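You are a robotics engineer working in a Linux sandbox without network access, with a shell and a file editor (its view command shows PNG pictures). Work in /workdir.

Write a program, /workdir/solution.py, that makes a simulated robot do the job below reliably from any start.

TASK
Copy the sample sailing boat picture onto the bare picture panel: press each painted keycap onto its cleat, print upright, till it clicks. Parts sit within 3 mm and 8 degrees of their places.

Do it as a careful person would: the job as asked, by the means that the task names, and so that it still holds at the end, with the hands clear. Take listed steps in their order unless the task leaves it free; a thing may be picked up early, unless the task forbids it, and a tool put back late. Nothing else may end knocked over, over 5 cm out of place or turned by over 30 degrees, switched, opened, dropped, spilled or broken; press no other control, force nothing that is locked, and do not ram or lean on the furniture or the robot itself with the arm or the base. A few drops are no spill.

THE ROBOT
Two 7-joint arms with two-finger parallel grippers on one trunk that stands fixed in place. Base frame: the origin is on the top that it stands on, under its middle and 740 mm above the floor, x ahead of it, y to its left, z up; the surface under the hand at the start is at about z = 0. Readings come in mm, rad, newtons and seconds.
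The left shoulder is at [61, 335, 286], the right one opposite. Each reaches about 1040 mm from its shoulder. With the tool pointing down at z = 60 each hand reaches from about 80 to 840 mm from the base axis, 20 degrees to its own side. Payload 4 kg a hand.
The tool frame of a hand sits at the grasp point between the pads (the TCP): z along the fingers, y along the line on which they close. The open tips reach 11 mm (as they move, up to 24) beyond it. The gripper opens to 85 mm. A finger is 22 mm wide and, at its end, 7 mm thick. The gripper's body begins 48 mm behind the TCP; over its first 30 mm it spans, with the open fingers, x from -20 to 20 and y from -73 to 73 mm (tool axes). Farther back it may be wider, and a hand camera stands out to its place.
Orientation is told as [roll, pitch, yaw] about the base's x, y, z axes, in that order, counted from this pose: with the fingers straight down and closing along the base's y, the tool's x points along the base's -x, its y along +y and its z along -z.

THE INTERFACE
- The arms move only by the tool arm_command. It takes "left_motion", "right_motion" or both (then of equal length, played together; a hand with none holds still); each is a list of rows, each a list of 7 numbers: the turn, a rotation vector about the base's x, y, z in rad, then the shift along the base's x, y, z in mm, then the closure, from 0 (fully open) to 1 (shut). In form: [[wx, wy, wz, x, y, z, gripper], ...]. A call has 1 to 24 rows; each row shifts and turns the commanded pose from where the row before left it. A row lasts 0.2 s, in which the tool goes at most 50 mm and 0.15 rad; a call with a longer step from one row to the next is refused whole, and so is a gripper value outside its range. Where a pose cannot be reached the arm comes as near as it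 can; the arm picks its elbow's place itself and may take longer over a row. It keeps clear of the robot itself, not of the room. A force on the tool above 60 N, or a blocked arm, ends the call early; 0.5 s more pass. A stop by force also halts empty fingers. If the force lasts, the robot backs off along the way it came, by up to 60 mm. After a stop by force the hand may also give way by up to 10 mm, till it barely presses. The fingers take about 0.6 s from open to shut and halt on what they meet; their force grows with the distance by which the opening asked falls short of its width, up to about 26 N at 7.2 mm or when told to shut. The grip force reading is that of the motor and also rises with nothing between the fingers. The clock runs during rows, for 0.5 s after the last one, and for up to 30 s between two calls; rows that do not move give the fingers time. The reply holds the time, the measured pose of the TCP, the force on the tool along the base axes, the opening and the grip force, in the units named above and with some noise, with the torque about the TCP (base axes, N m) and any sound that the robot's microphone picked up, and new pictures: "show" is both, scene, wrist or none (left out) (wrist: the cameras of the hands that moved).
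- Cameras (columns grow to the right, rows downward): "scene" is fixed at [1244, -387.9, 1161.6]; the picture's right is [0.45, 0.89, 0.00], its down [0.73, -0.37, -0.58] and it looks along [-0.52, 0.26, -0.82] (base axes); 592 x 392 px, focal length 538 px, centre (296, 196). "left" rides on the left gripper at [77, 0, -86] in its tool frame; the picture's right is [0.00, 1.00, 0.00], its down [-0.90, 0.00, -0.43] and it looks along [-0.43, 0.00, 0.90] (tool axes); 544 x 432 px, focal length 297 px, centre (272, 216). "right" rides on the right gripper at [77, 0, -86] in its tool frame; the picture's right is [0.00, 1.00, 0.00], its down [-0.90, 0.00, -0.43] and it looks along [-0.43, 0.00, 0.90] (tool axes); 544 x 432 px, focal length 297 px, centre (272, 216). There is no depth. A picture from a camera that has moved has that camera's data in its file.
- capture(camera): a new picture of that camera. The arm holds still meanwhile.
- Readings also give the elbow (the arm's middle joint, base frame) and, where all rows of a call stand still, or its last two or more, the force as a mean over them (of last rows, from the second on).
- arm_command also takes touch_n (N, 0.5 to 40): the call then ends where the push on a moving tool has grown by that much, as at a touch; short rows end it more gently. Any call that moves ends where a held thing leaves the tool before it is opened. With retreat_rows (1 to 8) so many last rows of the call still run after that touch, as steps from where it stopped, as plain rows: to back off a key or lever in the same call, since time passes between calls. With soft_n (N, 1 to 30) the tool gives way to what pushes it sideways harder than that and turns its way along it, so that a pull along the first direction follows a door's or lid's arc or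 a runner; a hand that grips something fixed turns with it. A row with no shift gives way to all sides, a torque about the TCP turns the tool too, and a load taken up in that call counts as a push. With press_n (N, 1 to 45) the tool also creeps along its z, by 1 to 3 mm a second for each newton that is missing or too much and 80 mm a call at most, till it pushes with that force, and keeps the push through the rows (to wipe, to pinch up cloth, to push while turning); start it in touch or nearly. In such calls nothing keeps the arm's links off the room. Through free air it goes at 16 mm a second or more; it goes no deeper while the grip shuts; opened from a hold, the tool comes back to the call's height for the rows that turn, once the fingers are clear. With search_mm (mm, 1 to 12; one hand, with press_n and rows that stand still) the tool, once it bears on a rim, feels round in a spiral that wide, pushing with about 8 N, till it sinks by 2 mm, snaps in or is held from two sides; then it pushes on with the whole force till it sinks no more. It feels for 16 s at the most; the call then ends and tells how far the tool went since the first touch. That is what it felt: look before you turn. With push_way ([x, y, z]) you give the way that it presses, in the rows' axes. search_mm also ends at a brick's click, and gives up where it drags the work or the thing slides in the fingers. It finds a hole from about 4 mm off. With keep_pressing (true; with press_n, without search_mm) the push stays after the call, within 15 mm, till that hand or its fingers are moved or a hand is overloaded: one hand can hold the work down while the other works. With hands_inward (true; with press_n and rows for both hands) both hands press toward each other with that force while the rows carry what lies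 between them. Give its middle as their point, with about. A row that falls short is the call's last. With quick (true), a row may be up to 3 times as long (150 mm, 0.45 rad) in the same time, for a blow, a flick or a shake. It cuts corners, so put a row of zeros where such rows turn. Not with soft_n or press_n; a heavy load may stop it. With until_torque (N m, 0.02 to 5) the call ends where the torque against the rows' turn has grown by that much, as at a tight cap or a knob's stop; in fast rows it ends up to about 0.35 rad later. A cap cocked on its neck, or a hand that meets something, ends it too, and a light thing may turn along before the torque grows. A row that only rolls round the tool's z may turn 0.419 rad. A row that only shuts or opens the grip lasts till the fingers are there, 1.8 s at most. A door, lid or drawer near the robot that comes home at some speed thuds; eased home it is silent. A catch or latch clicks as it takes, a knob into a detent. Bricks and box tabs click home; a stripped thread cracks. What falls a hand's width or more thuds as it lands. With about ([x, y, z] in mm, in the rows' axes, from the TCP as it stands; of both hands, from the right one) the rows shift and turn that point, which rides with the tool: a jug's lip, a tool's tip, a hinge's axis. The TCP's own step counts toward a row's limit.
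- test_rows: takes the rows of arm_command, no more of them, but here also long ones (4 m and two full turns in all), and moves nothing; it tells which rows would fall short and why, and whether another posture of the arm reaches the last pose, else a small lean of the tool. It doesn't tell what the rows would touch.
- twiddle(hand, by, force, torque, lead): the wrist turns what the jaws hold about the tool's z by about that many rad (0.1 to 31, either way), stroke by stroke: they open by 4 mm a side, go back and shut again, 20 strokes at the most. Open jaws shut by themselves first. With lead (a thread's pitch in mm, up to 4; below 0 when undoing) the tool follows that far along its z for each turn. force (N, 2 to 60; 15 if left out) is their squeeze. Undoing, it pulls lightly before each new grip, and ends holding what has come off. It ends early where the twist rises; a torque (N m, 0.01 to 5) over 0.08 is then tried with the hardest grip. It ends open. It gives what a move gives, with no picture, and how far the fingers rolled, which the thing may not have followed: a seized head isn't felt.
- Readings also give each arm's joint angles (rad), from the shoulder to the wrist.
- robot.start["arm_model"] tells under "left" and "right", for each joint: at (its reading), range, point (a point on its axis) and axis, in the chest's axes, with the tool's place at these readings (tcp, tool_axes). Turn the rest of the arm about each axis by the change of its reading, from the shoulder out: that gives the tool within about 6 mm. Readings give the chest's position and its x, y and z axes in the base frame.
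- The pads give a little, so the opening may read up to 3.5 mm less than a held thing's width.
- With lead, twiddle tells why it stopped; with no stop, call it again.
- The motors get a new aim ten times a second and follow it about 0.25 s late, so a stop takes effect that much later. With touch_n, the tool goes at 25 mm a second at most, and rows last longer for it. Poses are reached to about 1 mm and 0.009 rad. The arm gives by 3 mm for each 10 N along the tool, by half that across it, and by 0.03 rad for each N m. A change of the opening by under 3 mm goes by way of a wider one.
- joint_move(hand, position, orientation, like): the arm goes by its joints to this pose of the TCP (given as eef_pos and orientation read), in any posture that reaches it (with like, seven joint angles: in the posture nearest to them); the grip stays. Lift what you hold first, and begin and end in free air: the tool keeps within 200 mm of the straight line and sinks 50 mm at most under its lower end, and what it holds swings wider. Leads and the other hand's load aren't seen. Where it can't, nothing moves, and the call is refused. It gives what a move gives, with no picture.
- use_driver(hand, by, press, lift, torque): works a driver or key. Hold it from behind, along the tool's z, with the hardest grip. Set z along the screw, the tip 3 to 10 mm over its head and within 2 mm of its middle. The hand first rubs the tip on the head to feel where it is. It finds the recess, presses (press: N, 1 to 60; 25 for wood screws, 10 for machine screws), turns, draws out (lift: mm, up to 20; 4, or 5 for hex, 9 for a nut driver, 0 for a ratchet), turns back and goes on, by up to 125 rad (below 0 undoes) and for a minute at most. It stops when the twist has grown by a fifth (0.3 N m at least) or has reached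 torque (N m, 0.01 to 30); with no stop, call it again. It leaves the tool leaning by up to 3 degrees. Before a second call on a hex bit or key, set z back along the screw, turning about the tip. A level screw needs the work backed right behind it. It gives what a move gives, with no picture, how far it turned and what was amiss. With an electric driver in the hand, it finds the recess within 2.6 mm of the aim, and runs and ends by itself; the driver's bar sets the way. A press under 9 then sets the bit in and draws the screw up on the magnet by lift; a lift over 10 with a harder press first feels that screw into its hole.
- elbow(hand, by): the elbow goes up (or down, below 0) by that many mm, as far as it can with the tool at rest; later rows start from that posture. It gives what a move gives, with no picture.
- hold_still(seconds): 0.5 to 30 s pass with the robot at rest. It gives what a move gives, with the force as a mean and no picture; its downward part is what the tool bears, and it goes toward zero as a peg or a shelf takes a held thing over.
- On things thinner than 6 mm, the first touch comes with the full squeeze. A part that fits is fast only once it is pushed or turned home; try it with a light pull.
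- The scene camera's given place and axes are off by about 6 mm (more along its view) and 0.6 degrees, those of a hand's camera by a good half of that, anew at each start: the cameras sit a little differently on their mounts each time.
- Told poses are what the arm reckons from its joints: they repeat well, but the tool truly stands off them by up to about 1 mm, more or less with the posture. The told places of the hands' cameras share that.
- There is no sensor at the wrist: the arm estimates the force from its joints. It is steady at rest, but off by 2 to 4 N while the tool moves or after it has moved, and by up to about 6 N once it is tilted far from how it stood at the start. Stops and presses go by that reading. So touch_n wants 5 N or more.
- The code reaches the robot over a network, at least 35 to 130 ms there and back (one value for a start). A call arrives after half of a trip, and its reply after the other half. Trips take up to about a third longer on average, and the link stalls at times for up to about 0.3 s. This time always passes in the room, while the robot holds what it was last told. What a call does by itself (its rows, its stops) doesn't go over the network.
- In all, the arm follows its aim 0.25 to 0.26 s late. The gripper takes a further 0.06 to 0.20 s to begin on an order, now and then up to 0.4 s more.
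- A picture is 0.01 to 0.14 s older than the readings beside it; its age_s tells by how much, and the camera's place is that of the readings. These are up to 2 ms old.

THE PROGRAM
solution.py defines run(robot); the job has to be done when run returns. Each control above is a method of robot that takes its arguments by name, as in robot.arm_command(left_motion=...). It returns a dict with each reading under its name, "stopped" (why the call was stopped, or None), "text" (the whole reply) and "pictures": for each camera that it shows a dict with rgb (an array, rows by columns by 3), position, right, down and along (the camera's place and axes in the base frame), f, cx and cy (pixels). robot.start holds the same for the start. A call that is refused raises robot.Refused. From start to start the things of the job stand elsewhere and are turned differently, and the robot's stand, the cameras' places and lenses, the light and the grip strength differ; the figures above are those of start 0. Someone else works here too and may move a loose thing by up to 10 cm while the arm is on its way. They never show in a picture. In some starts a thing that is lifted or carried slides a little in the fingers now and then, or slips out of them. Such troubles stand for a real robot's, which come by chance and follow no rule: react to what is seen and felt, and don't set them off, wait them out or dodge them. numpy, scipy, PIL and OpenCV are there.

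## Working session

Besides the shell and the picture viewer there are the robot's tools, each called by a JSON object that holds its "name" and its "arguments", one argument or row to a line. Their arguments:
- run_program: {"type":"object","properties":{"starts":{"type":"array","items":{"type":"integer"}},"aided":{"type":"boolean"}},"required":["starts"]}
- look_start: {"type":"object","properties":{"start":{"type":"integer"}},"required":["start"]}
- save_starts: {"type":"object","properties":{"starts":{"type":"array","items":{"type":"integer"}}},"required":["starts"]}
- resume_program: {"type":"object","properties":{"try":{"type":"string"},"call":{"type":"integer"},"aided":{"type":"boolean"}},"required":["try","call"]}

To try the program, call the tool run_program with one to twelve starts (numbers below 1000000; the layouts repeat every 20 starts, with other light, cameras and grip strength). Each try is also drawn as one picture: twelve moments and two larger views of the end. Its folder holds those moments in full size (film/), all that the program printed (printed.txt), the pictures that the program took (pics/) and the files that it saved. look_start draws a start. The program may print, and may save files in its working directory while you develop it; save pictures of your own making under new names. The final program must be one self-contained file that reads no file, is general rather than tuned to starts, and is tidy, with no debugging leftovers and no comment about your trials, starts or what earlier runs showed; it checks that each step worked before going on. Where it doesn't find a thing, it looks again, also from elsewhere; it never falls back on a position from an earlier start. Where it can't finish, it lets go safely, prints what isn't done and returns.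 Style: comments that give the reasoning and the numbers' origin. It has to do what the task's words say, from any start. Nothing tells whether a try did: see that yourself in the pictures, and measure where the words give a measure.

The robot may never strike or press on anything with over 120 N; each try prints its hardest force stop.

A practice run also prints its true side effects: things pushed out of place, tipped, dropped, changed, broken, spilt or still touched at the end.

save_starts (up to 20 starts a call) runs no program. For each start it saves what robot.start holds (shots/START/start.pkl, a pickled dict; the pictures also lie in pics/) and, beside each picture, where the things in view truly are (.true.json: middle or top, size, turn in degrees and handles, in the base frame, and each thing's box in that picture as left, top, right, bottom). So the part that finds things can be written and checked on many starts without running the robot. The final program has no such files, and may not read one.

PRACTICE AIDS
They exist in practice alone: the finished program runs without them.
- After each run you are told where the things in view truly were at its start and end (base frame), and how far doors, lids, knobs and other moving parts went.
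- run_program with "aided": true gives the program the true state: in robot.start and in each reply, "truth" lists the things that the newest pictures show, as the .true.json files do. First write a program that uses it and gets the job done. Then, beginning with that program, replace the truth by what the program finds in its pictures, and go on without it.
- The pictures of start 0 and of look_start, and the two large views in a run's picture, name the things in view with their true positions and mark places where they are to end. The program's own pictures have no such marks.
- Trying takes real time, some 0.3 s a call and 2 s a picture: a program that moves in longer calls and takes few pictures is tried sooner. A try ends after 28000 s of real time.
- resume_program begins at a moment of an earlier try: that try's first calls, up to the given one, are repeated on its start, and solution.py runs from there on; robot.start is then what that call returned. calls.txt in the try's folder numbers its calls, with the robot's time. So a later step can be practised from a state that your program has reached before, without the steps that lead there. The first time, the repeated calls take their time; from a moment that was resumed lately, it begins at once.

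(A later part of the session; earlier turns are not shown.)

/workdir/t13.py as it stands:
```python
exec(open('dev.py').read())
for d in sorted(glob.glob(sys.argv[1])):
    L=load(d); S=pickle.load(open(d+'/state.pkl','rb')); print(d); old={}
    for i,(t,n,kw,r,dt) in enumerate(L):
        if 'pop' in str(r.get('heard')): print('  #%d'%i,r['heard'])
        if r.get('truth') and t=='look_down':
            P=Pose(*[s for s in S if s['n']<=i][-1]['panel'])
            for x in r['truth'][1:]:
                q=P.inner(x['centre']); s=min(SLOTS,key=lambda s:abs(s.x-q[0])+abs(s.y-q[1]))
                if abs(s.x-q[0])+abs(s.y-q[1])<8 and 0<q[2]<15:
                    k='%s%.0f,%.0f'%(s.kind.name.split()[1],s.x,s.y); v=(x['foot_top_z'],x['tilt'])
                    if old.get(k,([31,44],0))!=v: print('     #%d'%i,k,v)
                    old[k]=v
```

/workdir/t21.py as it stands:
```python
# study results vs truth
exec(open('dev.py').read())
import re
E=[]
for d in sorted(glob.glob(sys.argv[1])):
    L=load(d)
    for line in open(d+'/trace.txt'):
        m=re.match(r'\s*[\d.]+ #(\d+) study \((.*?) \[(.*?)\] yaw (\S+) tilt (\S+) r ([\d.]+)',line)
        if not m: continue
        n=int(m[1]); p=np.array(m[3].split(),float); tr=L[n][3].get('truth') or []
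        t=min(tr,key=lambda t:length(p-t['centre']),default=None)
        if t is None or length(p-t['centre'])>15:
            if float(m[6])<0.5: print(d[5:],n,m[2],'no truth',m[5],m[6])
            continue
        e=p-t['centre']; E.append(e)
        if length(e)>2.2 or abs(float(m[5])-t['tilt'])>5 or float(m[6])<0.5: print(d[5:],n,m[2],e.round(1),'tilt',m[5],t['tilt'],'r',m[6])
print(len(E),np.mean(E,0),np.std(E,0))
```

{"name": "run_program", "arguments": {
  "starts": [22,24,25,26,29,30,31,32,33,36,37,39],
  "aided": true
}}

```text
start 22: the program ran to its end; ended at 1071 s after 457 calls; force stops 0; side effects: none; picture: runs/020_start22/film.png
truly, at the start (base frame, mm): bare picture panel middle [480.0, -70.0, 23.0], turned -180.0 degrees; wide painted keycap middle [544.0, 212.0, 7.0], turned 110.0 degrees; wide painted keycap middle [652.0, 201.0, 7.0], turned -21.0 degrees; wide painted keycap middle [165.0, -186.0, 16.0], turned 21.0 degrees; long painted keycap middle [307.0, -149.0, 16.0], turned 139.0 degrees; long painted keycap middle [400.0, 210.0, 7.0], turned -44.0 degrees; painted space bar middle [757.0, -179.0, 16.0], turned -114.0 degrees; square painted keycap middle [197.0, 223.0, 7.0], turned 74.0 degrees; square painted keycap middle [242.0, 241.0, 7.0], turned -54.0 degrees; wide painted keycap middle [782.0, 81.0, 16.0], turned 140.0 degrees; wide painted keycap middle [162.0, -103.0, 16.0], turned -31.0 degrees; wide painted keycap middle [628.0, -153.0, 16.0], turned 75.0 degrees; square painted keycap middle [196.0, 141.0, 7.0], turned 16.0 degrees; wide painted keycap middle [824.0, -31.0, 16.0], turned -44.0 degrees; square painted keycap middle [698.0, -54.0, 16.0], turned 88.0 degrees; wide painted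 keycap middle [765.0, 212.0, 7.0], turned -29.0 degrees
truly, at the end (base frame, mm): bare picture panel middle [480.0, -71.0, 23.0], turned 180.0 degrees; wide painted keycap middle [538.0, 30.0, 38.0], turned 179.0 degrees; wide painted keycap middle [424.0, 31.0, 38.0], turned 179.0 degrees; wide painted keycap middle [481.0, 31.0, 38.0], turned 179.0 degrees; long painted keycap middle [507.0, 2.0, 38.0], turned 179.0 degrees; long painted keycap middle [454.0, 2.0, 38.0], turned 180.0 degrees; painted space bar middle [480.0, -27.0, 38.0], turned 0.0 degrees; square painted keycap middle [550.0, -28.0, 38.0], turned -179.0 degrees; square painted keycap middle [410.0, -27.0, 38.0], turned 179.0 degrees; wide painted keycap middle [455.0, -85.0, 38.0], turned 179.0 degrees; wide painted keycap middle [455.0, -56.0, 38.0], turned 180.0 degrees; wide painted keycap middle [505.0, -56.0, 38.0], turned 179.0 degrees; square painted keycap middle [495.0, -114.0, 38.0], turned 179.0 degrees; wide painted keycap middle [455.0, -114.0, 38.0], turned 180.0 degrees; square painted keycap middle [464.0, -143.0, 38.0], turned -178.0 degrees; wide painted keycap middle [505.0, -85.0, 38.0], turned 179.0 degrees
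Setback: the red R is not where it was seen.
Setback: no way for the right arm.
Setback: the white Enter is not where it was seen.
Done: all keycaps are clicked on.
real 1593 s, in calls 1442 s

start 24: the program ran to its end; ended at 1046 s after 466 calls; force stops 0; side effects: none; picture: runs/020_start24/film.png
truly, at the start (base frame, mm): bare picture panel middle [480.0, -70.0, 23.0], turned -180.0 degrees; wide painted keycap middle [358.0, 245.0, 7.0], turned 114.0 degrees; wide painted keycap middle [623.0, 191.0, 7.0], turned -155.0 degrees; wide painted keycap middle [166.0, 100.0, 16.0], turned -81.0 degrees; long painted keycap middle [396.0, 169.0, 7.0], turned 135.0 degrees; long painted keycap middle [186.0, -168.0, 16.0], turned -103.0 degrees; painted space bar middle [723.0, -58.0, 16.0], turned -134.0 degrees; square painted keycap middle [226.0, -177.0, 16.0], turned -80.0 degrees; square painted keycap middle [251.0, 213.0, 7.0], turned 85.0 degrees; wide painted keycap middle [536.0, 180.0, 7.0], turned 128.0 degrees; wide painted keycap middle [137.0, -116.0, 16.0], turned 0.0 degrees; wide painted keycap middle [649.0, -180.0, 16.0], turned 18.0 degrees; square painted keycap middle [302.0, -161.0, 16.0], turned 24.0 degrees; wide painted keycap middle [597.0, 268.0, 7.0], turned -112.0 degrees; square painted keycap middle [795.0, 19.0, 16.0], turned -114.0 degrees; wide painted keycap middle [810.0, -105.0, 16.0], turned 83.0 degrees
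truly, at the end (base frame, mm): bare picture panel middle [481.0, -70.0, 23.0], turned -180.0 degrees; wide painted keycap middle [481.0, 32.0, 38.0], turned -180.0 degrees; wide painted keycap middle [424.0, 32.0, 38.0], turned 180.0 degrees; wide painted keycap middle [538.0, 32.0, 38.0], turned -180.0 degrees; long painted keycap middle [508.0, 3.0, 38.0], turned -180.0 degrees; long painted keycap middle [455.0, 3.0, 38.0], turned -180.0 degrees; painted space bar middle [481.0, -26.0, 38.0], turned -180.0 degrees; square painted keycap middle [411.0, -26.0, 38.0], turned 179.0 degrees; square painted keycap middle [551.0, -26.0, 38.0], turned -177.0 degrees; wide painted keycap middle [418.0, -55.0, 38.0], turned -180.0 degrees; wide painted keycap middle [456.0, -84.0, 38.0], turned -179.0 degrees; wide painted keycap middle [506.0, -55.0, 38.0], turned 179.0 degrees; square painted keycap middle [535.0, -55.0, 38.0], turned 180.0 degrees; wide painted keycap middle [457.0, -113.0, 38.0], turned 179.0 degrees; square painted keycap middle [466.0, -142.0, 38.0], turned 179.0 degrees; wide painted keycap middle [506.0, -84.0, 38.0], turned 179.0 degrees
Done: all keycaps are clicked on.
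real 1654 s, in calls 1526 s

start 25: the program ran to its end; ended at 1941 s after 602 calls; force stops 0; side effects: none; picture: runs/020_start25/film.png
truly, at the start (base frame, mm): bare picture panel middle [520.0, 70.0, 23.0], turned 0.0 degrees; wide painted keycap middle [800.0, 19.0, 16.0], turned -33.0 degrees; wide painted keycap middle [207.0, -194.0, 7.0], turned 135.0 degrees; wide painted keycap middle [768.0, -269.0, 7.0], turned 42.0 degrees; long painted keycap middle [464.0, -180.0, 7.0], turned -172.0 degrees; long painted keycap middle [683.0, -188.0, 7.0], turned -132.0 degrees; painted space bar middle [256.0, 148.0, 16.0], turned 138.0 degrees; square painted keycap middle [367.0, 16.0, 16.0], turned 92.0 degrees; square painted keycap middle [726.0, 30.0, 16.0], turned -127.0 degrees; wide painted keycap middle [425.0, -132.0, 7.0], turned 173.0 degrees; wide painted keycap middle [736.0, 123.0, 16.0], turned -168.0 degrees; wide painted keycap middle [280.0, 5.0, 16.0], turned 135.0 degrees; square painted keycap middle [804.0, 93.0, 16.0], turned 108.0 degrees; wide painted keycap middle [167.0, 38.0, 16.0], turned -47.0 degrees; square painted keycap middle [329.0, -1.0, 16.0], turned -26.0 degrees; wide painted keycap middle [166.0, -96.0, 16.0], turned 112.0 degrees
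truly, at the end (base frame, mm): bare picture panel middle [521.0, 69.0, 23.0], turned 0.0 degrees; wide painted keycap middle [578.0, -32.0, 38.0], turned 0.0 degrees; wide painted keycap middle [464.0, -32.0, 38.0], turned 0.0 degrees; wide painted keycap middle [521.0, -32.0, 38.0], turned 0.0 degrees; long painted keycap middle [495.0, -3.0, 38.0], turned 0.0 degrees; long painted keycap middle [548.0, -3.0, 38.0], turned 0.0 degrees; painted space bar middle [521.0, 26.0, 38.0], turned 0.0 degrees; square painted keycap middle [451.0, 26.0, 38.0], turned 0.0 degrees; square painted keycap middle [591.0, 26.0, 38.0], turned -2.0 degrees; wide painted keycap middle [585.0, 55.0, 38.0], turned 1.0 degrees; wide painted keycap middle [546.0, 113.0, 38.0], turned -1.0 degrees; wide painted keycap middle [497.0, 55.0, 38.0], turned 0.0 degrees; square painted keycap middle [506.0, 113.0, 38.0], turned 1.0 degrees; wide painted keycap middle [546.0, 55.0, 38.0], turned 0.0 degrees; square painted keycap middle [576.0, 84.0, 38.0], turned 0.0 degrees; wide painted keycap middle [497.0, 84.0, 38.0], turned 0.0 degrees
Setback: no way to take the white W.
Setback: the blue Back is not where it was seen.
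Setback: no arm gets a view of [673. 307.   6.].
Setback: no way to take the white W.
Setback: no way to take the white W.
Setback: no way to take the white W.
Setback: no way to take the white W.
Setback: no way to take the white W.
Setback: no way to take the white W.
Setback: no way to take the white W.
Setback: no way to take the white W.
Setback: no way to take the white W.
Setback: no way to take the white W.
Setback: no way to take the white W.
Setback: no way to take the white W.
Setback: no way to take the white W.
Setback: no way to take the white W.
Setback: no way to take the white W.
Setback: no way to take the white W.
Setback: no way to take the white W.
Setback: no way to take the white W.
Setback: no way to take the white W.
Setback: no way to take the white W.
Setback: no way to take the white W.
Setback: no way to take the white W.
Setback: no way to take the white W.
Setback: no way to take the white W.
Setback: no way to take the white W.
Setback: no way to take the white W.
Setback: no way to take the white W.
Setback: no way to take the white W.
Setback: no way to take the white W.
Setback: no way to take the white W.
Setback: no way to take the white W.
Setback: no way to take the white W.
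Setback: no way to take the white W.
Setback: no way to take the white W.
Setback: no way to take the white W.
Setback: no way to take the white W.
Setback: no way to take the white W.
Not done: white W
real 2926 s, in calls 2272 s

start 26: the program ran to its end; ended at 960 s after 440 calls; force stops 0; side effects: none; picture: runs/020_start26/film.png
truly, at the start (base frame, mm): bare picture panel middle [520.0, 70.0, 23.0], turned 0.0 degrees; wide painted keycap middle [704.0, 2.0, 16.0], turned -32.0 degrees; wide painted keycap middle [204.0, -1.0, 16.0], turned 108.0 degrees; wide painted keycap middle [710.0, 192.0, 16.0], turned -139.0 degrees; long painted keycap middle [546.0, -191.0, 7.0], turned -90.0 degrees; long painted keycap middle [668.0, 105.0, 16.0], turned -70.0 degrees; painted space bar middle [315.0, 187.0, 16.0], turned 101.0 degrees; square painted keycap middle [506.0, -171.0, 7.0], turned -127.0 degrees; square painted keycap middle [647.0, -157.0, 7.0], turned -36.0 degrees; wide painted keycap middle [236.0, -65.0, 16.0], turned -24.0 degrees; wide painted keycap middle [726.0, 102.0, 16.0], turned -117.0 degrees; wide painted keycap middle [422.0, -246.0, 7.0], turned -159.0 degrees; square painted keycap middle [750.0, -36.0, 16.0], turned 41.0 degrees; wide painted keycap middle [231.0, -210.0, 7.0], turned 113.0 degrees; square painted keycap middle [503.0, -121.0, 7.0], turned -170.0 degrees; wide painted keycap middle [600.0, -163.0, 7.0], turned 178.0 degrees
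truly, at the end (base frame, mm): bare picture panel middle [521.0, 70.0, 23.0], turned 0.0 degrees; wide painted keycap middle [578.0, -32.0, 38.0], turned 0.0 degrees; wide painted keycap middle [464.0, -32.0, 38.0], turned 1.0 degrees; wide painted keycap middle [521.0, -32.0, 38.0], turned -1.0 degrees; long painted keycap middle [548.0, -3.0, 38.0], turned 0.0 degrees; long painted keycap middle [495.0, -3.0, 38.0], turned 0.0 degrees; painted space bar middle [521.0, 26.0, 38.0], turned 0.0 degrees; square painted keycap middle [452.0, 26.0, 38.0], turned -2.0 degrees; square painted keycap middle [591.0, 26.0, 38.0], turned 0.0 degrees; wide painted keycap middle [546.0, 55.0, 38.0], turned 0.0 degrees; wide painted keycap middle [546.0, 113.0, 38.0], turned 0.0 degrees; wide painted keycap middle [497.0, 55.0, 38.0], turned 0.0 degrees; square painted keycap middle [506.0, 113.0, 38.0], turned -3.0 degrees; wide painted keycap middle [585.0, 55.0, 38.0], turned 0.0 degrees; square painted keycap middle [576.0, 84.0, 38.0], turned 0.0 degrees; wide painted keycap middle [497.0, 84.0, 38.0], turned 0.0 degrees
Done: all keycaps are clicked on.
real 1554 s, in calls 1432 s

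start 29: the program ran to its end; ended at 1074 s after 487 calls; force stops 0; side effects: none; picture: runs/020_start29/film.png
truly, at the start (base frame, mm): bare picture panel middle [520.0, 70.0, 23.0], turned 0.0 degrees; wide painted keycap middle [607.0, -215.0, 7.0], turned -97.0 degrees; wide painted keycap middle [220.0, -190.0, 7.0], turned 70.0 degrees; wide painted keycap middle [548.0, -151.0, 7.0], turned 124.0 degrees; long painted keycap middle [675.0, 179.0, 16.0], turned -142.0 degrees; long painted keycap middle [871.0, -42.0, 16.0], turned -51.0 degrees; painted space bar middle [280.0, 164.0, 16.0], turned -143.0 degrees; square painted keycap middle [784.0, -54.0, 16.0], turned -71.0 degrees; square painted keycap middle [839.0, 110.0, 16.0], turned 105.0 degrees; wide painted keycap middle [487.0, -107.0, 16.0], turned 95.0 degrees; wide painted keycap middle [770.0, -177.0, 7.0], turned -176.0 degrees; wide painted keycap middle [303.0, -192.0, 7.0], turned -44.0 degrees; square painted keycap middle [731.0, 147.0, 16.0], turned -151.0 degrees; wide painted keycap middle [186.0, 37.0, 16.0], turned -112.0 degrees; square painted keycap middle [411.0, -268.0, 7.0], turned 63.0 degrees; wide painted keycap middle [536.0, -226.0, 7.0], turned 101.0 degrees
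truly, at the end (base frame, mm): bare picture panel middle [521.0, 71.0, 23.0], turned 0.0 degrees; wide painted keycap middle [578.0, -30.0, 38.0], turned 0.0 degrees; wide painted keycap middle [464.0, -30.0, 38.0], turned -1.0 degrees; wide painted keycap middle [521.0, -30.0, 38.0], turned 0.0 degrees; long painted keycap middle [495.0, -1.0, 38.0], turned -1.0 degrees; long painted keycap middle [548.0, -1.0, 38.0], turned 0.0 degrees; painted space bar middle [521.0, 28.0, 38.0], turned -180.0 degrees; square painted keycap middle [451.0, 28.0, 38.0], turned -1.0 degrees; square painted keycap middle [591.0, 28.0, 38.0], turned 0.0 degrees; wide painted keycap middle [585.0, 57.0, 38.0], turned 0.0 degrees; wide painted keycap middle [546.0, 115.0, 38.0], turned 0.0 degrees; wide painted keycap middle [497.0, 57.0, 38.0], turned 0.0 degrees; square painted keycap middle [506.0, 115.0, 38.0], turned 1.0 degrees; wide painted keycap middle [546.0, 57.0, 38.0], turned 0.0 degrees; square painted keycap middle [536.0, 144.0, 38.0], turned -1.0 degrees; wide painted keycap middle [496.0, 86.0, 38.0], turned 0.0 degrees
Setback: the fingers missed the red R.
Setback: the brown space bar is not where it was seen.
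Done: all keycaps are clicked on.
real 1672 s, in calls 1544 s

start 30: the program ran to its end; ended at 1035 s after 473 calls; force stops 0; side effects: none; picture: runs/020_start30/film.png
truly, at the start (base frame, mm): bare picture panel middle [520.0, 70.0, 23.0], turned 0.0 degrees; wide painted keycap middle [415.0, -183.0, 7.0], turned 65.0 degrees; wide painted keycap middle [250.0, -225.0, 7.0], turned -23.0 degrees; wide painted keycap middle [812.0, 28.0, 16.0], turned 74.0 degrees; long painted keycap middle [868.0, -99.0, 16.0], turned 43.0 degrees; long painted keycap middle [700.0, -47.0, 16.0], turned 76.0 degrees; painted space bar middle [351.0, 41.0, 16.0], turned 61.0 degrees; square painted keycap middle [622.0, -101.0, 16.0], turned 33.0 degrees; square painted keycap middle [725.0, -99.0, 16.0], turned 131.0 degrees; wide painted keycap middle [300.0, -86.0, 16.0], turned -97.0 degrees; wide painted keycap middle [767.0, 181.0, 16.0], turned 68.0 degrees; wide painted keycap middle [572.0, -179.0, 7.0], turned 147.0 degrees; square painted keycap middle [514.0, -101.0, 16.0], turned 142.0 degrees; wide painted keycap middle [229.0, 27.0, 16.0], turned -130.0 degrees; square painted keycap middle [241.0, -79.0, 16.0], turned 73.0 degrees; wide painted keycap middle [184.0, 101.0, 16.0], turned -156.0 degrees
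truly, at the end (base frame, mm): bare picture panel middle [521.0, 70.0, 23.0], turned 0.0 degrees; wide painted keycap middle [521.0, -31.0, 38.0], turned 0.0 degrees; wide painted keycap middle [464.0, -31.0, 38.0], turned 0.0 degrees; wide painted keycap middle [578.0, -31.0, 38.0], turned 0.0 degrees; long painted keycap middle [548.0, -2.0, 38.0], turned 0.0 degrees; long painted keycap middle [495.0, -2.0, 38.0], turned 0.0 degrees; painted space bar middle [521.0, 27.0, 38.0], turned 0.0 degrees; square painted keycap middle [452.0, 27.0, 38.0], turned 0.0 degrees; square painted keycap middle [591.0, 27.0, 38.0], turned -1.0 degrees; wide painted keycap middle [585.0, 56.0, 38.0], turned 0.0 degrees; wide painted keycap middle [546.0, 114.0, 38.0], turned 0.0 degrees; wide painted keycap middle [497.0, 85.0, 38.0], turned 0.0 degrees; square painted keycap middle [506.0, 114.0, 38.0], turned 1.0 degrees; wide painted keycap middle [546.0, 56.0, 38.0], turned 0.0 degrees; square painted keycap middle [576.0, 85.0, 38.0], turned -1.0 degrees; wide painted keycap middle [497.0, 56.0, 38.0], turned 0.0 degrees
Setback: the red R is not where it was seen.
Setback: the left arm stopped: stopped in row 8 (left hand): the held thing left the tool; the commanded pose is now the measured one.
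Setback: the left arm stopped: stopped in row 13 (left hand): the held thing left the tool; the commanded pose is now the measured one.
Done: all keycaps are clicked on.
real 1620 s, in calls 1471 s

start 31: the program ran to its end; ended at 125 s after 40 calls; force stops 0; side effects: none; picture: runs/020_start31/film.png
truly, at the start (base frame, mm): bare picture panel middle [519.0, 19.0, 23.0], turned -3.0 degrees; wide painted keycap middle [680.0, -197.0, 7.0], turned -126.0 degrees; wide painted keycap middle [307.0, -120.0, 12.0], turned 98.0 degrees; wide painted keycap middle [774.0, 101.0, 16.0], turned -44.0 degrees; long painted keycap middle [581.0, -177.0, 7.0], turned 113.0 degrees; long painted keycap middle [823.0, -161.0, 7.0], turned -136.0 degrees; painted space bar middle [348.0, -229.0, 7.0], turned -29.0 degrees; square painted keycap middle [680.0, 52.0, 16.0], turned -9.0 degrees; square painted keycap middle [626.0, -236.0, 7.0], turned 170.0 degrees; wide painted keycap middle [201.0, 29.0, 16.0], turned 100.0 degrees; wide painted keycap middle [703.0, 161.0, 16.0], turned -102.0 degrees; wide painted keycap middle [280.0, 178.0, 16.0], turned -97.0 degrees; square painted keycap middle [768.0, 157.0, 16.0], turned 158.0 degrees; wide painted keycap middle [352.0, 163.0, 16.0], turned -82.0 degrees; square painted keycap middle [362.0, 89.0, 16.0], turned 145.0 degrees; wide painted keycap middle [273.0, 10.0, 16.0], turned 168.0 degrees
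truly, at the end (base frame, mm): bare picture panel middle [519.0, 19.0, 23.0], turned -3.0 degrees; wide painted keycap middle [680.0, -197.0, 7.0], turned -126.0 degrees; wide painted keycap middle [307.0, -120.0, 12.0], turned 98.0 degrees; wide painted keycap middle [774.0, 101.0, 16.0], turned -44.0 degrees; long painted keycap middle [581.0, -177.0, 7.0], turned 113.0 degrees; long painted keycap middle [823.0, -161.0, 7.0], turned -136.0 degrees; painted space bar middle [348.0, -229.0, 7.0], turned -29.0 degrees; square painted keycap middle [680.0, 52.0, 16.0], turned -9.0 degrees; square painted keycap middle [626.0, -236.0, 7.0], turned 170.0 degrees; wide painted keycap middle [201.0, 29.0, 16.0], turned 100.0 degrees; wide painted keycap middle [703.0, 161.0, 16.0], turned -102.0 degrees; wide painted keycap middle [280.0, 178.0, 16.0], turned -97.0 degrees; square painted keycap middle [768.0, 157.0, 16.0], turned 158.0 degrees; wide painted keycap middle [352.0, 163.0, 16.0], turned -82.0 degrees; square painted keycap middle [362.0, 89.0, 16.0], turned 145.0 degrees; wide painted keycap middle [273.0, 10.0, 16.0], turned 168.0 degrees
Cannot go on: the work board was not found.
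Not done: blue Back, blue Back, blue Back, brown Shift, brown Shift, brown X, brown space bar, brown X, red R, red Caps, white Enter, white Enter, red Caps, white Enter, white W, red R, white Enter, white W, green Tab
real 152 s, in calls 143 s

start 32: the program ran to its end; ended at 1032 s after 463 calls; force stops 0; side effects: none; picture: runs/020_start32/film.png
truly, at the start (base frame, mm): bare picture panel middle [520.0, 70.0, 23.0], turned 0.0 degrees; wide painted keycap middle [830.0, 29.0, 16.0], turned -21.0 degrees; wide painted keycap middle [374.0, 200.0, 16.0], turned -128.0 degrees; wide painted keycap middle [694.0, 169.0, 16.0], turned 122.0 degrees; long painted keycap middle [763.0, 44.0, 16.0], turned 98.0 degrees; long painted keycap middle [669.0, -61.0, 16.0], turned -79.0 degrees; painted space bar middle [270.0, 155.0, 16.0], turned 166.0 degrees; square painted keycap middle [746.0, -274.0, 7.0], turned -60.0 degrees; square painted keycap middle [521.0, -216.0, 7.0], turned -125.0 degrees; wide painted keycap middle [248.0, -45.0, 16.0], turned -118.0 degrees; wide painted keycap middle [728.0, 112.0, 16.0], turned -101.0 degrees; wide painted keycap middle [365.0, -22.0, 16.0], turned -93.0 degrees; square painted keycap middle [711.0, -78.0, 16.0], turned -114.0 degrees; wide painted keycap middle [456.0, -101.0, 16.0], turned -82.0 degrees; square painted keycap middle [185.0, -7.0, 16.0], turned -152.0 degrees; wide painted keycap middle [188.0, 72.0, 16.0], turned -162.0 degrees
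truly, at the end (base frame, mm): bare picture panel middle [521.0, 70.0, 23.0], turned 0.0 degrees; wide painted keycap middle [521.0, -32.0, 38.0], turned 0.0 degrees; wide painted keycap middle [578.0, -32.0, 38.0], turned 1.0 degrees; wide painted keycap middle [464.0, -32.0, 38.0], turned 0.0 degrees; long painted keycap middle [548.0, -3.0, 38.0], turned 0.0 degrees; long painted keycap middle [495.0, -3.0, 38.0], turned 0.0 degrees; painted space bar middle [521.0, 26.0, 38.0], turned 0.0 degrees; square painted keycap middle [591.0, 26.0, 38.0], turned 0.0 degrees; square painted keycap middle [451.0, 26.0, 38.0], turned 0.0 degrees; wide painted keycap middle [546.0, 55.0, 38.0], turned 0.0 degrees; wide painted keycap middle [546.0, 84.0, 38.0], turned -1.0 degrees; wide painted keycap middle [497.0, 55.0, 38.0], turned 0.0 degrees; square painted keycap middle [506.0, 113.0, 38.0], turned -1.0 degrees; wide painted keycap middle [585.0, 55.0, 38.0], turned 0.0 degrees; square painted keycap middle [575.0, 84.0, 38.0], turned -1.0 degrees; wide painted keycap middle [497.0, 84.0, 38.0], turned 0.0 degrees
Setback: no way for the left arm.
Setback: the white W is not where it was seen.
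Done: all keycaps are clicked on.
real 1677 s, in calls 1518 s

start 33: the program ran to its end; ended at 1215 s after 500 calls; force stops 0; side effects: none; picture: runs/020_start33/film.png
truly, at the start (base frame, mm): bare picture panel middle [480.0, -70.0, 23.0], turned 180.0 degrees; wide painted keycap middle [232.0, 46.0, 16.0], turned -152.0 degrees; wide painted keycap middle [834.0, -11.0, 16.0], turned 108.0 degrees; wide painted keycap middle [146.0, 106.0, 16.0], turned 98.0 degrees; long painted keycap middle [269.0, -127.0, 16.0], turned 93.0 degrees; long painted keycap middle [167.0, -107.0, 16.0], turned -110.0 degrees; painted space bar middle [787.0, 35.0, 16.0], turned 79.0 degrees; square painted keycap middle [229.0, -130.0, 16.0], turned -139.0 degrees; square painted keycap middle [422.0, 193.0, 7.0], turned 84.0 degrees; wide painted keycap middle [724.0, 205.0, 7.0], turned 151.0 degrees; wide painted keycap middle [337.0, 202.0, 7.0], turned -96.0 degrees; wide painted keycap middle [682.0, -167.0, 16.0], turned 98.0 degrees; square painted keycap middle [229.0, -208.0, 16.0], turned 39.0 degrees; wide painted keycap middle [808.0, -84.0, 16.0], turned -44.0 degrees; square painted keycap middle [776.0, -155.0, 16.0], turned -18.0 degrees; wide painted keycap middle [561.0, 220.0, 7.0], turned 136.0 degrees
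truly, at the end (base frame, mm): bare picture panel middle [481.0, -69.0, 23.0], turned 180.0 degrees; wide painted keycap middle [538.0, 32.0, 38.0], turned 180.0 degrees; wide painted keycap middle [424.0, 32.0, 38.0], turned 180.0 degrees; wide painted keycap middle [481.0, 32.0, 38.0], turned 180.0 degrees; long painted keycap middle [508.0, 3.0, 38.0], turned 180.0 degrees; long painted keycap middle [454.0, 3.0, 38.0], turned 180.0 degrees; painted space bar middle [481.0, -26.0, 38.0], turned 180.0 degrees; square painted keycap middle [411.0, -26.0, 38.0], turned 180.0 degrees; square painted keycap middle [551.0, -26.0, 38.0], turned -180.0 degrees; wide painted keycap middle [456.0, -84.0, 38.0], turned 180.0 degrees; wide painted keycap middle [456.0, -55.0, 38.0], turned -180.0 degrees; wide painted keycap middle [506.0, -55.0, 38.0], turned 180.0 degrees; square painted keycap middle [496.0, -113.0, 38.0], turned -179.0 degrees; wide painted keycap middle [456.0, -113.0, 38.0], turned -180.0 degrees; square painted keycap middle [466.0, -142.0, 38.0], turned -179.0 degrees; wide painted keycap middle [506.0, -84.0, 38.0], turned -180.0 degrees
Setback: the white W is not where it was seen.
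Setback: the right arm stopped: stopped in row 11 (right hand): the held thing left the tool; the commanded pose is now the measured one.
Setback: the white Enter is not where it was seen.
Done: all keycaps are clicked on.
real 1771 s, in calls 1620 s

start 36: the program ran to its end; ended at 1066 s after 463 calls; force stops 0; side effects: none; picture: runs/020_start36/film.png
truly, at the start (base frame, mm): bare picture panel middle [520.0, 70.0, 23.0], turned 0.0 degrees; wide painted keycap middle [598.0, -152.0, 7.0], turned -89.0 degrees; wide painted keycap middle [278.0, -181.0, 7.0], turned -174.0 degrees; wide painted keycap middle [817.0, 77.0, 16.0], turned 47.0 degrees; long painted keycap middle [599.0, -230.0, 7.0], turned 66.0 degrees; long painted keycap middle [679.0, -211.0, 7.0], turned 146.0 degrees; painted space bar middle [191.0, 66.0, 16.0], turned 109.0 degrees; square painted keycap middle [680.0, 190.0, 16.0], turned -33.0 degrees; square painted keycap middle [742.0, 102.0, 16.0], turned -161.0 degrees; wide painted keycap middle [367.0, 105.0, 16.0], turned 56.0 degrees; wide painted keycap middle [684.0, -39.0, 16.0], turned -10.0 degrees; wide painted keycap middle [371.0, -131.0, 8.0], turned -14.0 degrees; square painted keycap middle [732.0, 65.0, 16.0], turned 67.0 degrees; wide painted keycap middle [194.0, -34.0, 16.0], turned 143.0 degrees; square painted keycap middle [313.0, 187.0, 16.0], turned -141.0 degrees; wide painted keycap middle [225.0, -135.0, 7.0], turned -155.0 degrees
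truly, at the end (base frame, mm): bare picture panel middle [521.0, 70.0, 23.0], turned 0.0 degrees; wide painted keycap middle [464.0, -32.0, 38.0], turned 0.0 degrees; wide painted keycap middle [521.0, -32.0, 38.0], turned 0.0 degrees; wide painted keycap middle [578.0, -32.0, 38.0], turned 0.0 degrees; long painted keycap middle [495.0, -3.0, 38.0], turned 0.0 degrees; long painted keycap middle [548.0, -3.0, 38.0], turned 0.0 degrees; painted space bar middle [521.0, 26.0, 38.0], turned -180.0 degrees; square painted keycap middle [451.0, 26.0, 38.0], turned 0.0 degrees; square painted keycap middle [591.0, 26.0, 38.0], turned 0.0 degrees; wide painted keycap middle [546.0, 55.0, 38.0], turned 0.0 degrees; wide painted keycap middle [546.0, 84.0, 38.0], turned 0.0 degrees; wide painted keycap middle [497.0, 55.0, 38.0], turned 0.0 degrees; square painted keycap middle [506.0, 113.0, 38.0], turned 0.0 degrees; wide painted keycap middle [585.0, 55.0, 38.0], turned 0.0 degrees; square painted keycap middle [575.0, 84.0, 38.0], turned 0.0 degrees; wide painted keycap middle [497.0, 84.0, 38.0], turned 0.0 degrees
Done: all keycaps are clicked on.
real 1613 s, in calls 1460 s

start 37: the program ran to its end; ended at 1022 s after 436 calls; force stops 0; side effects: none; picture: runs/020_start37/film.png
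truly, at the start (base frame, mm): bare picture panel middle [480.0, -70.0, 23.0], turned -180.0 degrees; wide painted keycap middle [230.0, 116.0, 14.0], turned 73.0 degrees; wide painted keycap middle [818.0, 162.0, 7.0], turned -42.0 degrees; wide painted keycap middle [214.0, -152.0, 16.0], turned -147.0 degrees; long painted keycap middle [296.0, 43.0, 16.0], turned -177.0 degrees; long painted keycap middle [289.0, -110.0, 16.0], turned 55.0 degrees; painted space bar middle [757.0, 12.0, 16.0], turned 26.0 degrees; square painted keycap middle [164.0, 51.0, 16.0], turned 167.0 degrees; square painted keycap middle [138.0, -140.0, 16.0], turned -134.0 degrees; wide painted keycap middle [797.0, -63.0, 16.0], turned 12.0 degrees; wide painted keycap middle [165.0, 6.0, 16.0], turned 30.0 degrees; wide painted keycap middle [750.0, -172.0, 16.0], turned -21.0 degrees; square painted keycap middle [153.0, -62.0, 16.0], turned -155.0 degrees; wide painted keycap middle [811.0, 83.0, 16.0], turned -6.0 degrees; square painted keycap middle [432.0, 180.0, 7.0], turned 66.0 degrees; wide painted keycap middle [418.0, 97.0, 16.0], turned 2.0 degrees
truly, at the end (base frame, mm): bare picture panel middle [481.0, -70.0, 23.0], turned -180.0 degrees; wide painted keycap middle [538.0, 32.0, 38.0], turned -180.0 degrees; wide painted keycap middle [424.0, 32.0, 38.0], turned 180.0 degrees; wide painted keycap middle [481.0, 32.0, 38.0], turned 180.0 degrees; long painted keycap middle [455.0, 3.0, 38.0], turned 180.0 degrees; long painted keycap middle [508.0, 3.0, 38.0], turned -180.0 degrees; painted space bar middle [481.0, -26.0, 38.0], turned -180.0 degrees; square painted keycap middle [551.0, -26.0, 38.0], turned -180.0 degrees; square painted keycap middle [411.0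, -26.0, 38.0], turned 180.0 degrees; wide painted keycap middle [456.0, -84.0, 38.0], turned 180.0 degrees; wide painted keycap middle [456.0, -55.0, 38.0], turned -180.0 degrees; wide painted keycap middle [506.0, -84.0, 38.0], turned -179.0 degrees; square painted keycap middle [496.0, -113.0, 38.0], turned 180.0 degrees; wide painted keycap middle [456.0, -113.0, 38.0], turned -180.0 degrees; square painted keycap middle [427.0, -84.0, 38.0], turned 180.0 degrees; wide painted keycap middle [506.0, -55.0, 38.0], turned -180.0 degrees
Setback: no arm gets a view of [ 62. 120.   6.].
Done: all keycaps are clicked on.
real 1546 s, in calls 1402 s

start 39: the program ran to its end; ended at 2966 s after 1579 calls; force stops 0; side effects: none; picture: runs/020_start39/film.png
truly, at the start (base frame, mm): bare picture panel middle [530.0, -70.0, 23.0], turned 180.0 degrees; wide painted keycap middle [628.0, 138.0, 7.0], turned -139.0 degrees; wide painted keycap middle [762.0, -128.0, 16.0], turned 117.0 degrees; wide painted keycap middle [198.0, -118.0, 16.0], turned 9.0 degrees; long painted keycap middle [204.0, -2.0, 16.0], turned -86.0 degrees; long painted keycap middle [201.0, -163.0, 16.0], turned 170.0 degrees; painted space bar middle [874.0, -70.0, 16.0], turned 87.0 degrees; square painted keycap middle [278.0, 43.0, 16.0], turned -37.0 degrees; square painted keycap middle [233.0, 148.0, 7.0], turned 36.0 degrees; wide painted keycap middle [796.0, -36.0, 16.0], turned -91.0 degrees; wide painted keycap middle [289.0, -162.0, 16.0], turned 175.0 degrees; wide painted keycap middle [600.0, 196.0, 7.0], turned 119.0 degrees; square painted keycap middle [409.0, 209.0, 7.0], turned 70.0 degrees; wide painted keycap middle [621.0, 278.0, 7.0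], turned -169.0 degrees; square painted keycap middle [877.0, 90.0, 16.0], turned -93.0 degrees; wide painted keycap middle [736.0, -174.0, 16.0], turned -8.0 degrees
truly, at the end (base frame, mm): bare picture panel middle [534.0, -69.0, 23.0], turned 180.0 degrees; wide painted keycap middle [478.0, 32.0, 38.0], turned 180.0 degrees; wide painted keycap middle [592.0, 32.0, 38.0], turned 180.0 degrees; wide painted keycap middle [535.0, 32.0, 38.0], turned 180.0 degrees; long painted keycap middle [561.0, 3.0, 38.0], turned 180.0 degrees; long painted keycap middle [508.0, 3.0, 38.0], turned 179.0 degrees; painted space bar middle [534.0, -26.0, 38.0], turned 0.0 degrees; square painted keycap middle [465.0, -26.0, 38.0], turned 180.0 degrees; square painted keycap middle [604.0, -26.0, 38.0], turned 180.0 degrees; wide painted keycap middle [510.0, -113.0, 38.0], turned -180.0 degrees; wide painted keycap middle [471.0, -55.0, 38.0], turned 180.0 degrees; wide painted keycap middle [559.0, -84.0, 38.0], turned 179.0 degrees; square painted keycap middle [550.0, -113.0, 38.0], turned 179.0 degrees; wide painted keycap middle [510.0, -84.0, 38.0], turned 180.0 degrees; square painted keycap middle [480.0, -84.0, 38.0], turned -179.0 degrees; wide painted keycap middle [559.0, -55.0, 38.0], turned 180.0 degrees
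Setback: the right arm stopped: stopped in row 15 (right hand): the held thing left the tool; the commanded pose is now the measured one.
Setback: the right arm stopped: stopped in row 9 (right hand): the held thing left the tool; the commanded pose is now the measured one.
Setback: the red R is not where it was seen.
Setback: the brown Shift does not go onto its cleat.
Setback: the brown Shift is not home.
Setback: the white W is not where it was seen.
Setback: the brown Shift does not sit in the fingers as it should.
Setback: the brown Shift does not go onto its cleat.
Setback: the brown space bar does not go onto its cleat.
Setback: the brown space bar does not go onto its cleat.
Setback: the brown Shift does not go onto its cleat.
Setback: the brown Shift does not go onto its cleat.
Setback: the brown Shift does not go onto its cleat.
Setback: the brown Shift does not go onto its cleat.
Setback: the brown space bar does not go onto its cleat.
Setback: the brown Shift does not go onto its cleat.
Setback: the brown Shift does not go onto its cleat.
Setback: the brown Shift is not home.
Setback: the brown Shift does not go onto its cleat.
Setback: the brown Shift does not go onto its cleat.
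Done: all keycaps are clicked on.
real 4734 s, in calls 4477 s
```

```bash
cd /workdir; rm -rf src_v019; cp -r src src_v020; python t13.py 'runs/020*' | head -40; python t21.py 'runs/020*'; grep -h check_picture runs/020*/trace.txt; grep -n -B3 "SETBACK" runs/020_start25/trace.txt | head -24 | cut -c1-160
```

```text
runs/020_start22
  #139 pop
  #384 pop
runs/020_start24
  #207 pop
runs/020_start25
runs/020_start26
runs/020_start29
runs/020_start30
  #301 pop
runs/020_start31
runs/020_start32
runs/020_start33
  #48 pop
  #229 pop
runs/020_start36
runs/020_start37
  #332 pop
runs/020_start39
  #424 pop
  #1172 pop
     #1373 Shift-27,-72 ([32.0, 50.0], 6)
     #1537 Shift-27,-72 ([31.0, 44.0], 0)
020_start24 380 red Caps [ 0.9 -0.6 -0.5] tilt 0 0 r 0.47
020_start24 400 white W [ 0.7  0.4 -0.5] tilt 0 0 r 0.49
020_start26 409 white W no truth 8 0.36
020_start30 357 white W no truth 0 0.42
020_start32 350 white W no truth 0 0.47
020_start33 37 white W no truth 20 0.43
020_start39 1439 brown Shift [ 0.9  0.  -0.5] tilt 0 0 r 0.48
020_start39 1500 brown X [ 0.6  0.6 -0.5] tilt 0 0 r 0.49
020_start39 1560 brown space bar [-2.2  0.3 -0.5] tilt 0 0 r 0.72
207 [-0.08 -0.01 -0.48] [0.66 0.61 0.12]
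1065.6 #456 check_picture shares [32.  46.  48.5 48.7 49.4]
1041.0 #465 check_picture shares [43.9 47.2 49.2 50.2 51.3]
 955.7 #439 check_picture shares [41.4 50.4 52.8 54.4 55.4]
1069.1 #484 check_picture shares [47.5 53.  53.8 53.8 56.1]
1031.1 #472 check_picture shares [41.2 44.5 51.3 52.5 54.2]
1028.3 #462 check_picture shares [44.9 46.8 47.9 52.9 55.6]
1211.1 #498 check_picture shares [24.7 45.  46.2 52.1 54.1]
1060.3 #460 check_picture shares [40.6 49.1 50.3 53.8 56.7]
1017.2 #435 check_picture shares [44.8 46.2 47.9 51.5 54.2]
2961.5 #1578 check_picture shares [39.7 42.  44.1 51.9 53.1]
55-
56- 208.0 #83 identify 1 white W [659.  203.6  15.5] yaw -109 tilt 0 r 0.58
57- 218.1 #85 identify 2 white W [658.8 203.3  15.5] yaw -110 tilt 0 r 0.55
58: 218.1 #85 SETBACK in study no way to take the white W
--
111-
112- 365.1 #148 swing left True [ 1.2  0.8 -0.3  1.4  0.3  0.9 -1.5]
113- 366.4 #149 identify 1 None
114: 366.4 #149 SETBACK in study the blue Back is not where it was seen
--
149- 478.2 #196 seen_on white Enter@64,-14 off [-0.3  0.1  0. ] r 0.65
150- 478.2 #196 advance ok filled 8 loose 12
151-
152: 478.2 #196 SETBACK in study no arm gets a view of [673. 307.   6.]
--
340-
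341- 928.2 #411 identify 1 white W [658.9 203.1  15.5] yaw -112 tilt 0 r 0.58
342- 935.8 #413 identify 2 white W [658.9 203.1  15.5] yaw -112 tilt 0 r 0.53
343: 935.8 #413 SETBACK in study no way to take the white W
344- 953.0 #415 recover left [689.5 183.4 182.3] F [ 0.8 -1.6 -0.4] open 85.1 [-32.9  -0.3  -0.1]
345- 955.7 #416 identify 1 white W [658.9 203.4  15.5] yaw -110 tilt 0 r 0.55
346- 964.4 #418 identify 2 white W [658.8 203.3  15.5] yaw -110 tilt 0 r 0.57
347: 964.4 #418 SETBACK in study no way to take the white W
348- 980.5 #420 recover left [637.  174.7 181.8] F [-1.  -1.2  1. ] open 85.1 [-128.4    0.    -0.2]
```

```bash
cd /workdir && sed -n '/^def spot_board/,/^def /p' src/30_panel.py; cat runs/020_start31/trace.txt; grep -n "SETBACK" runs/020_start39/trace.txt | head -8 | cut -c1-120; n=$(grep -n "does not go onto" runs/020_start39/trace.txt | head -1 | cut -d: -f1); sed -n "$((n-42)),$((n))p" runs/020_start39/trace.txt | grep -v " feel " | cut -c1-170
```

```text
def spot_board(views, panel, side):
    """Pose of the board's top, from its border: it is less yellow than the table around it."""
    half = BOARD_SIZE[:2] / 2
    flat = np.random.default_rng(0).uniform(-1, 1, (5000, 2)) * (half + 30)
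    beyond = np.max(np.abs(flat) - half, axis=1)
    # The panel and the sample hide the middle of the border on the wall's side.
    used = (beyond > -30) & ((np.abs(flat[:, 0]) > 200) | (flat[:, 1] < 0))
    points = np.c_[flat, -BOARD_SIZE[2] * (beyond > 0)][used]
    pattern = (beyond[used] > 0).astype(np.float32)
    score = pattern_score(views, points, pattern)
    guesses = [level(panel.origin[0] + dx, panel.origin[1] + dy, BOARD_SIZE[2], np.pi * (side < 0))
               for dx in range(-140, 141, 20) for dy in range(-100, 101, 20)]
    board, rating = climb(score, guesses[np.argmax(rate(score, guesses))], [8, 8, 0, 0, 0, 0.03], 8, 50)
    solid = np.vstack([rectangle(*half, 0), rectangle(*half, -BOARD_SIZE[2])])
    return fit_outlines(views, board, [solid], (5, 3, 2))[0], rating


  47.2 #14 calibrate right [-5.2  2.6 -7.9  5.8  2.6  0.6]
  83.9 #26 calibrate left [  0.6   0.1   5.    1.4 -11.8  -4. ]
11: 152.7 #40 SETBACK in mount the right arm stopped: stopped in row 15 (right hand): the held thing left the tool; the 
21: 199.9 #53 SETBACK in mount the right arm stopped: stopped in row 9 (right hand): the held thing left the tool; the c
48: 255.5 #82 SETBACK in study the red R is not where it was seen
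146: 494.4 #206 SETBACK in mount the brown Shift does not go onto its cleat
197: 606.2 #277 SETBACK in mount the brown Shift is not home
200: 611.2 #280 SETBACK in study the white W is not where it was seen
338: 959.0 #446 SETBACK in mount the brown Shift does not sit in the fingers as it should
399:1108.3 #534 SETBACK in mount the brown Shift does not go onto its cleat
 414.9 #151 identify 1 brown Shift [204.5  -1.7  15.5] yaw -86 tilt 0 r 0.73
 419.3 #152 identify 2 brown Shift [204.5  -1.8  15.5] yaw -86 tilt 0 r 0.69
 419.3 #152 study (brown Shift [204.5  -1.8  15.5] yaw -86 tilt 0 r 0.69, (right, hold [-85.7   0.    0. ] w 18 open 32 cost 0.00 grip [ 0.   0.  21.2], True))
 426.8 #156 pick right [204.6  -1.1  46.2] F [-0.2 -0.2  0.1] open 16.0
 430.8 #157 track_panel True [530.4 -69.7] 179.83
 430.8 #157 fit_held [-0.5  0.  20.7] zx 0.0 -> ([ 0.5 -0.  20.7] zx -0.0, 0.49) TRUE [-0.3 -0.1 21.3] tilt 1
 436.5 #162 touch_down (0, 0) h 15.8 right [559.6   0.9  74. ] F [-0.5 -0.6  3.7] open 16.3
 442.8 #168 touch_down (0, 3.5) h 15.2 right [558.7  -2.4  73.4] F [-2.1 -0.2  3. ] open 16.3
 444.4 #169 track_panel True [530.5 -69.5] 179.87
 444.4 #169 fit_held [ 0.5 -0.  29.9] zx -0.0 -> ([-4.3  0.  29.9] zx -2.3, 0.54) TRUE [-0.2 -0.1 21.1] tilt 6
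 448.5 #172 touch_down (0, 0) h 8.0 right [563.8   3.4  75.2] F [-1.5 -0.1  2.4] open 16.3
 452.2 #175 touch_down (0, 3.5) h 3.4 right [562.8  -0.1  70.6] F [-1.3 -0.9  2.7] open 16.3
 453.8 #176 track_panel True [530.3 -69.3] 179.85
 453.8 #176 fit_held [-4.4  0.  27.3] zx -2.3 -> ([-3.2  0.  27.2] zx -2.3, 0.48) TRUE [-0.8  0.3 21. ] tilt 6
 457.0 #178 touch_down (2, 0) h 6.0 right [559.8   4.1  70.6] F [-0.8  0.   0. ] open 16.3
 461.1 #181 touch_down (0, 3.5) h 6.1 right [562.6   0.   70.7] F [ 0.2  0.  -0.7] open 16.3
 462.6 #182 track_panel True [530.3 -69.7] 179.85
 462.6 #182 fit_held [-3.2  0.  27.3] zx -2.3 -> ([-3.4  0.  27.4] zx -2.3, 0.44) TRUE [-1.   0.1 20.7] tilt 6
 467.0 #185 touch_down (-2, 0) h 5.9 right [564.2   3.4  70.6] F [-0.5 -0.5  1.4] open 16.3
 472.8 #190 touch_down (0, 3.5) h 6.2 right [562.1  -0.8  70.9] F [-0.4 -0.8  1.4] open 16.3
 474.4 #191 track_panel True [530.5 -69.6] 179.88
 474.4 #191 fit_held [-3.4  0.  27.6] zx -2.3 -> ([-3.4  0.  27.6] zx -2.3, 0.53) TRUE [-0.6  0.3 21. ] tilt 5
 477.7 #193 touch_down (0, 1.5) h 5.9 right [562.7   1.5  70.8] F [ 2.1 -0.1  1.9] open 16.3
 482.7 #197 touch_down (0, 3.5) h 5.9 right [562.1  -0.5  70.8] F [0.2 0.5 3.1] open 16.3
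 484.3 #198 track_panel True [530.5 -69.4] 179.89
 484.3 #198 fit_held [-3.4  0.  27.5] zx -2.3 -> ([-3.4  0.  27.5] zx -2.3, 0.50) TRUE [-0.8 -0.4 21.5] tilt 5
 487.6 #200 touch_down (0, -1.5) h 5.8 right [562.1   5.2  70.6] F [ 0.6 -0.3  2.1] open 16.3
 494.4 #206 touch_down (0, 3.5) h 6.0 right [562.1  -0.6  70.8] F [1.3 0.8 1.8] open 16.3
 494.4 #206 SETBACK in mount the brown Shift does not go onto its cleat
```

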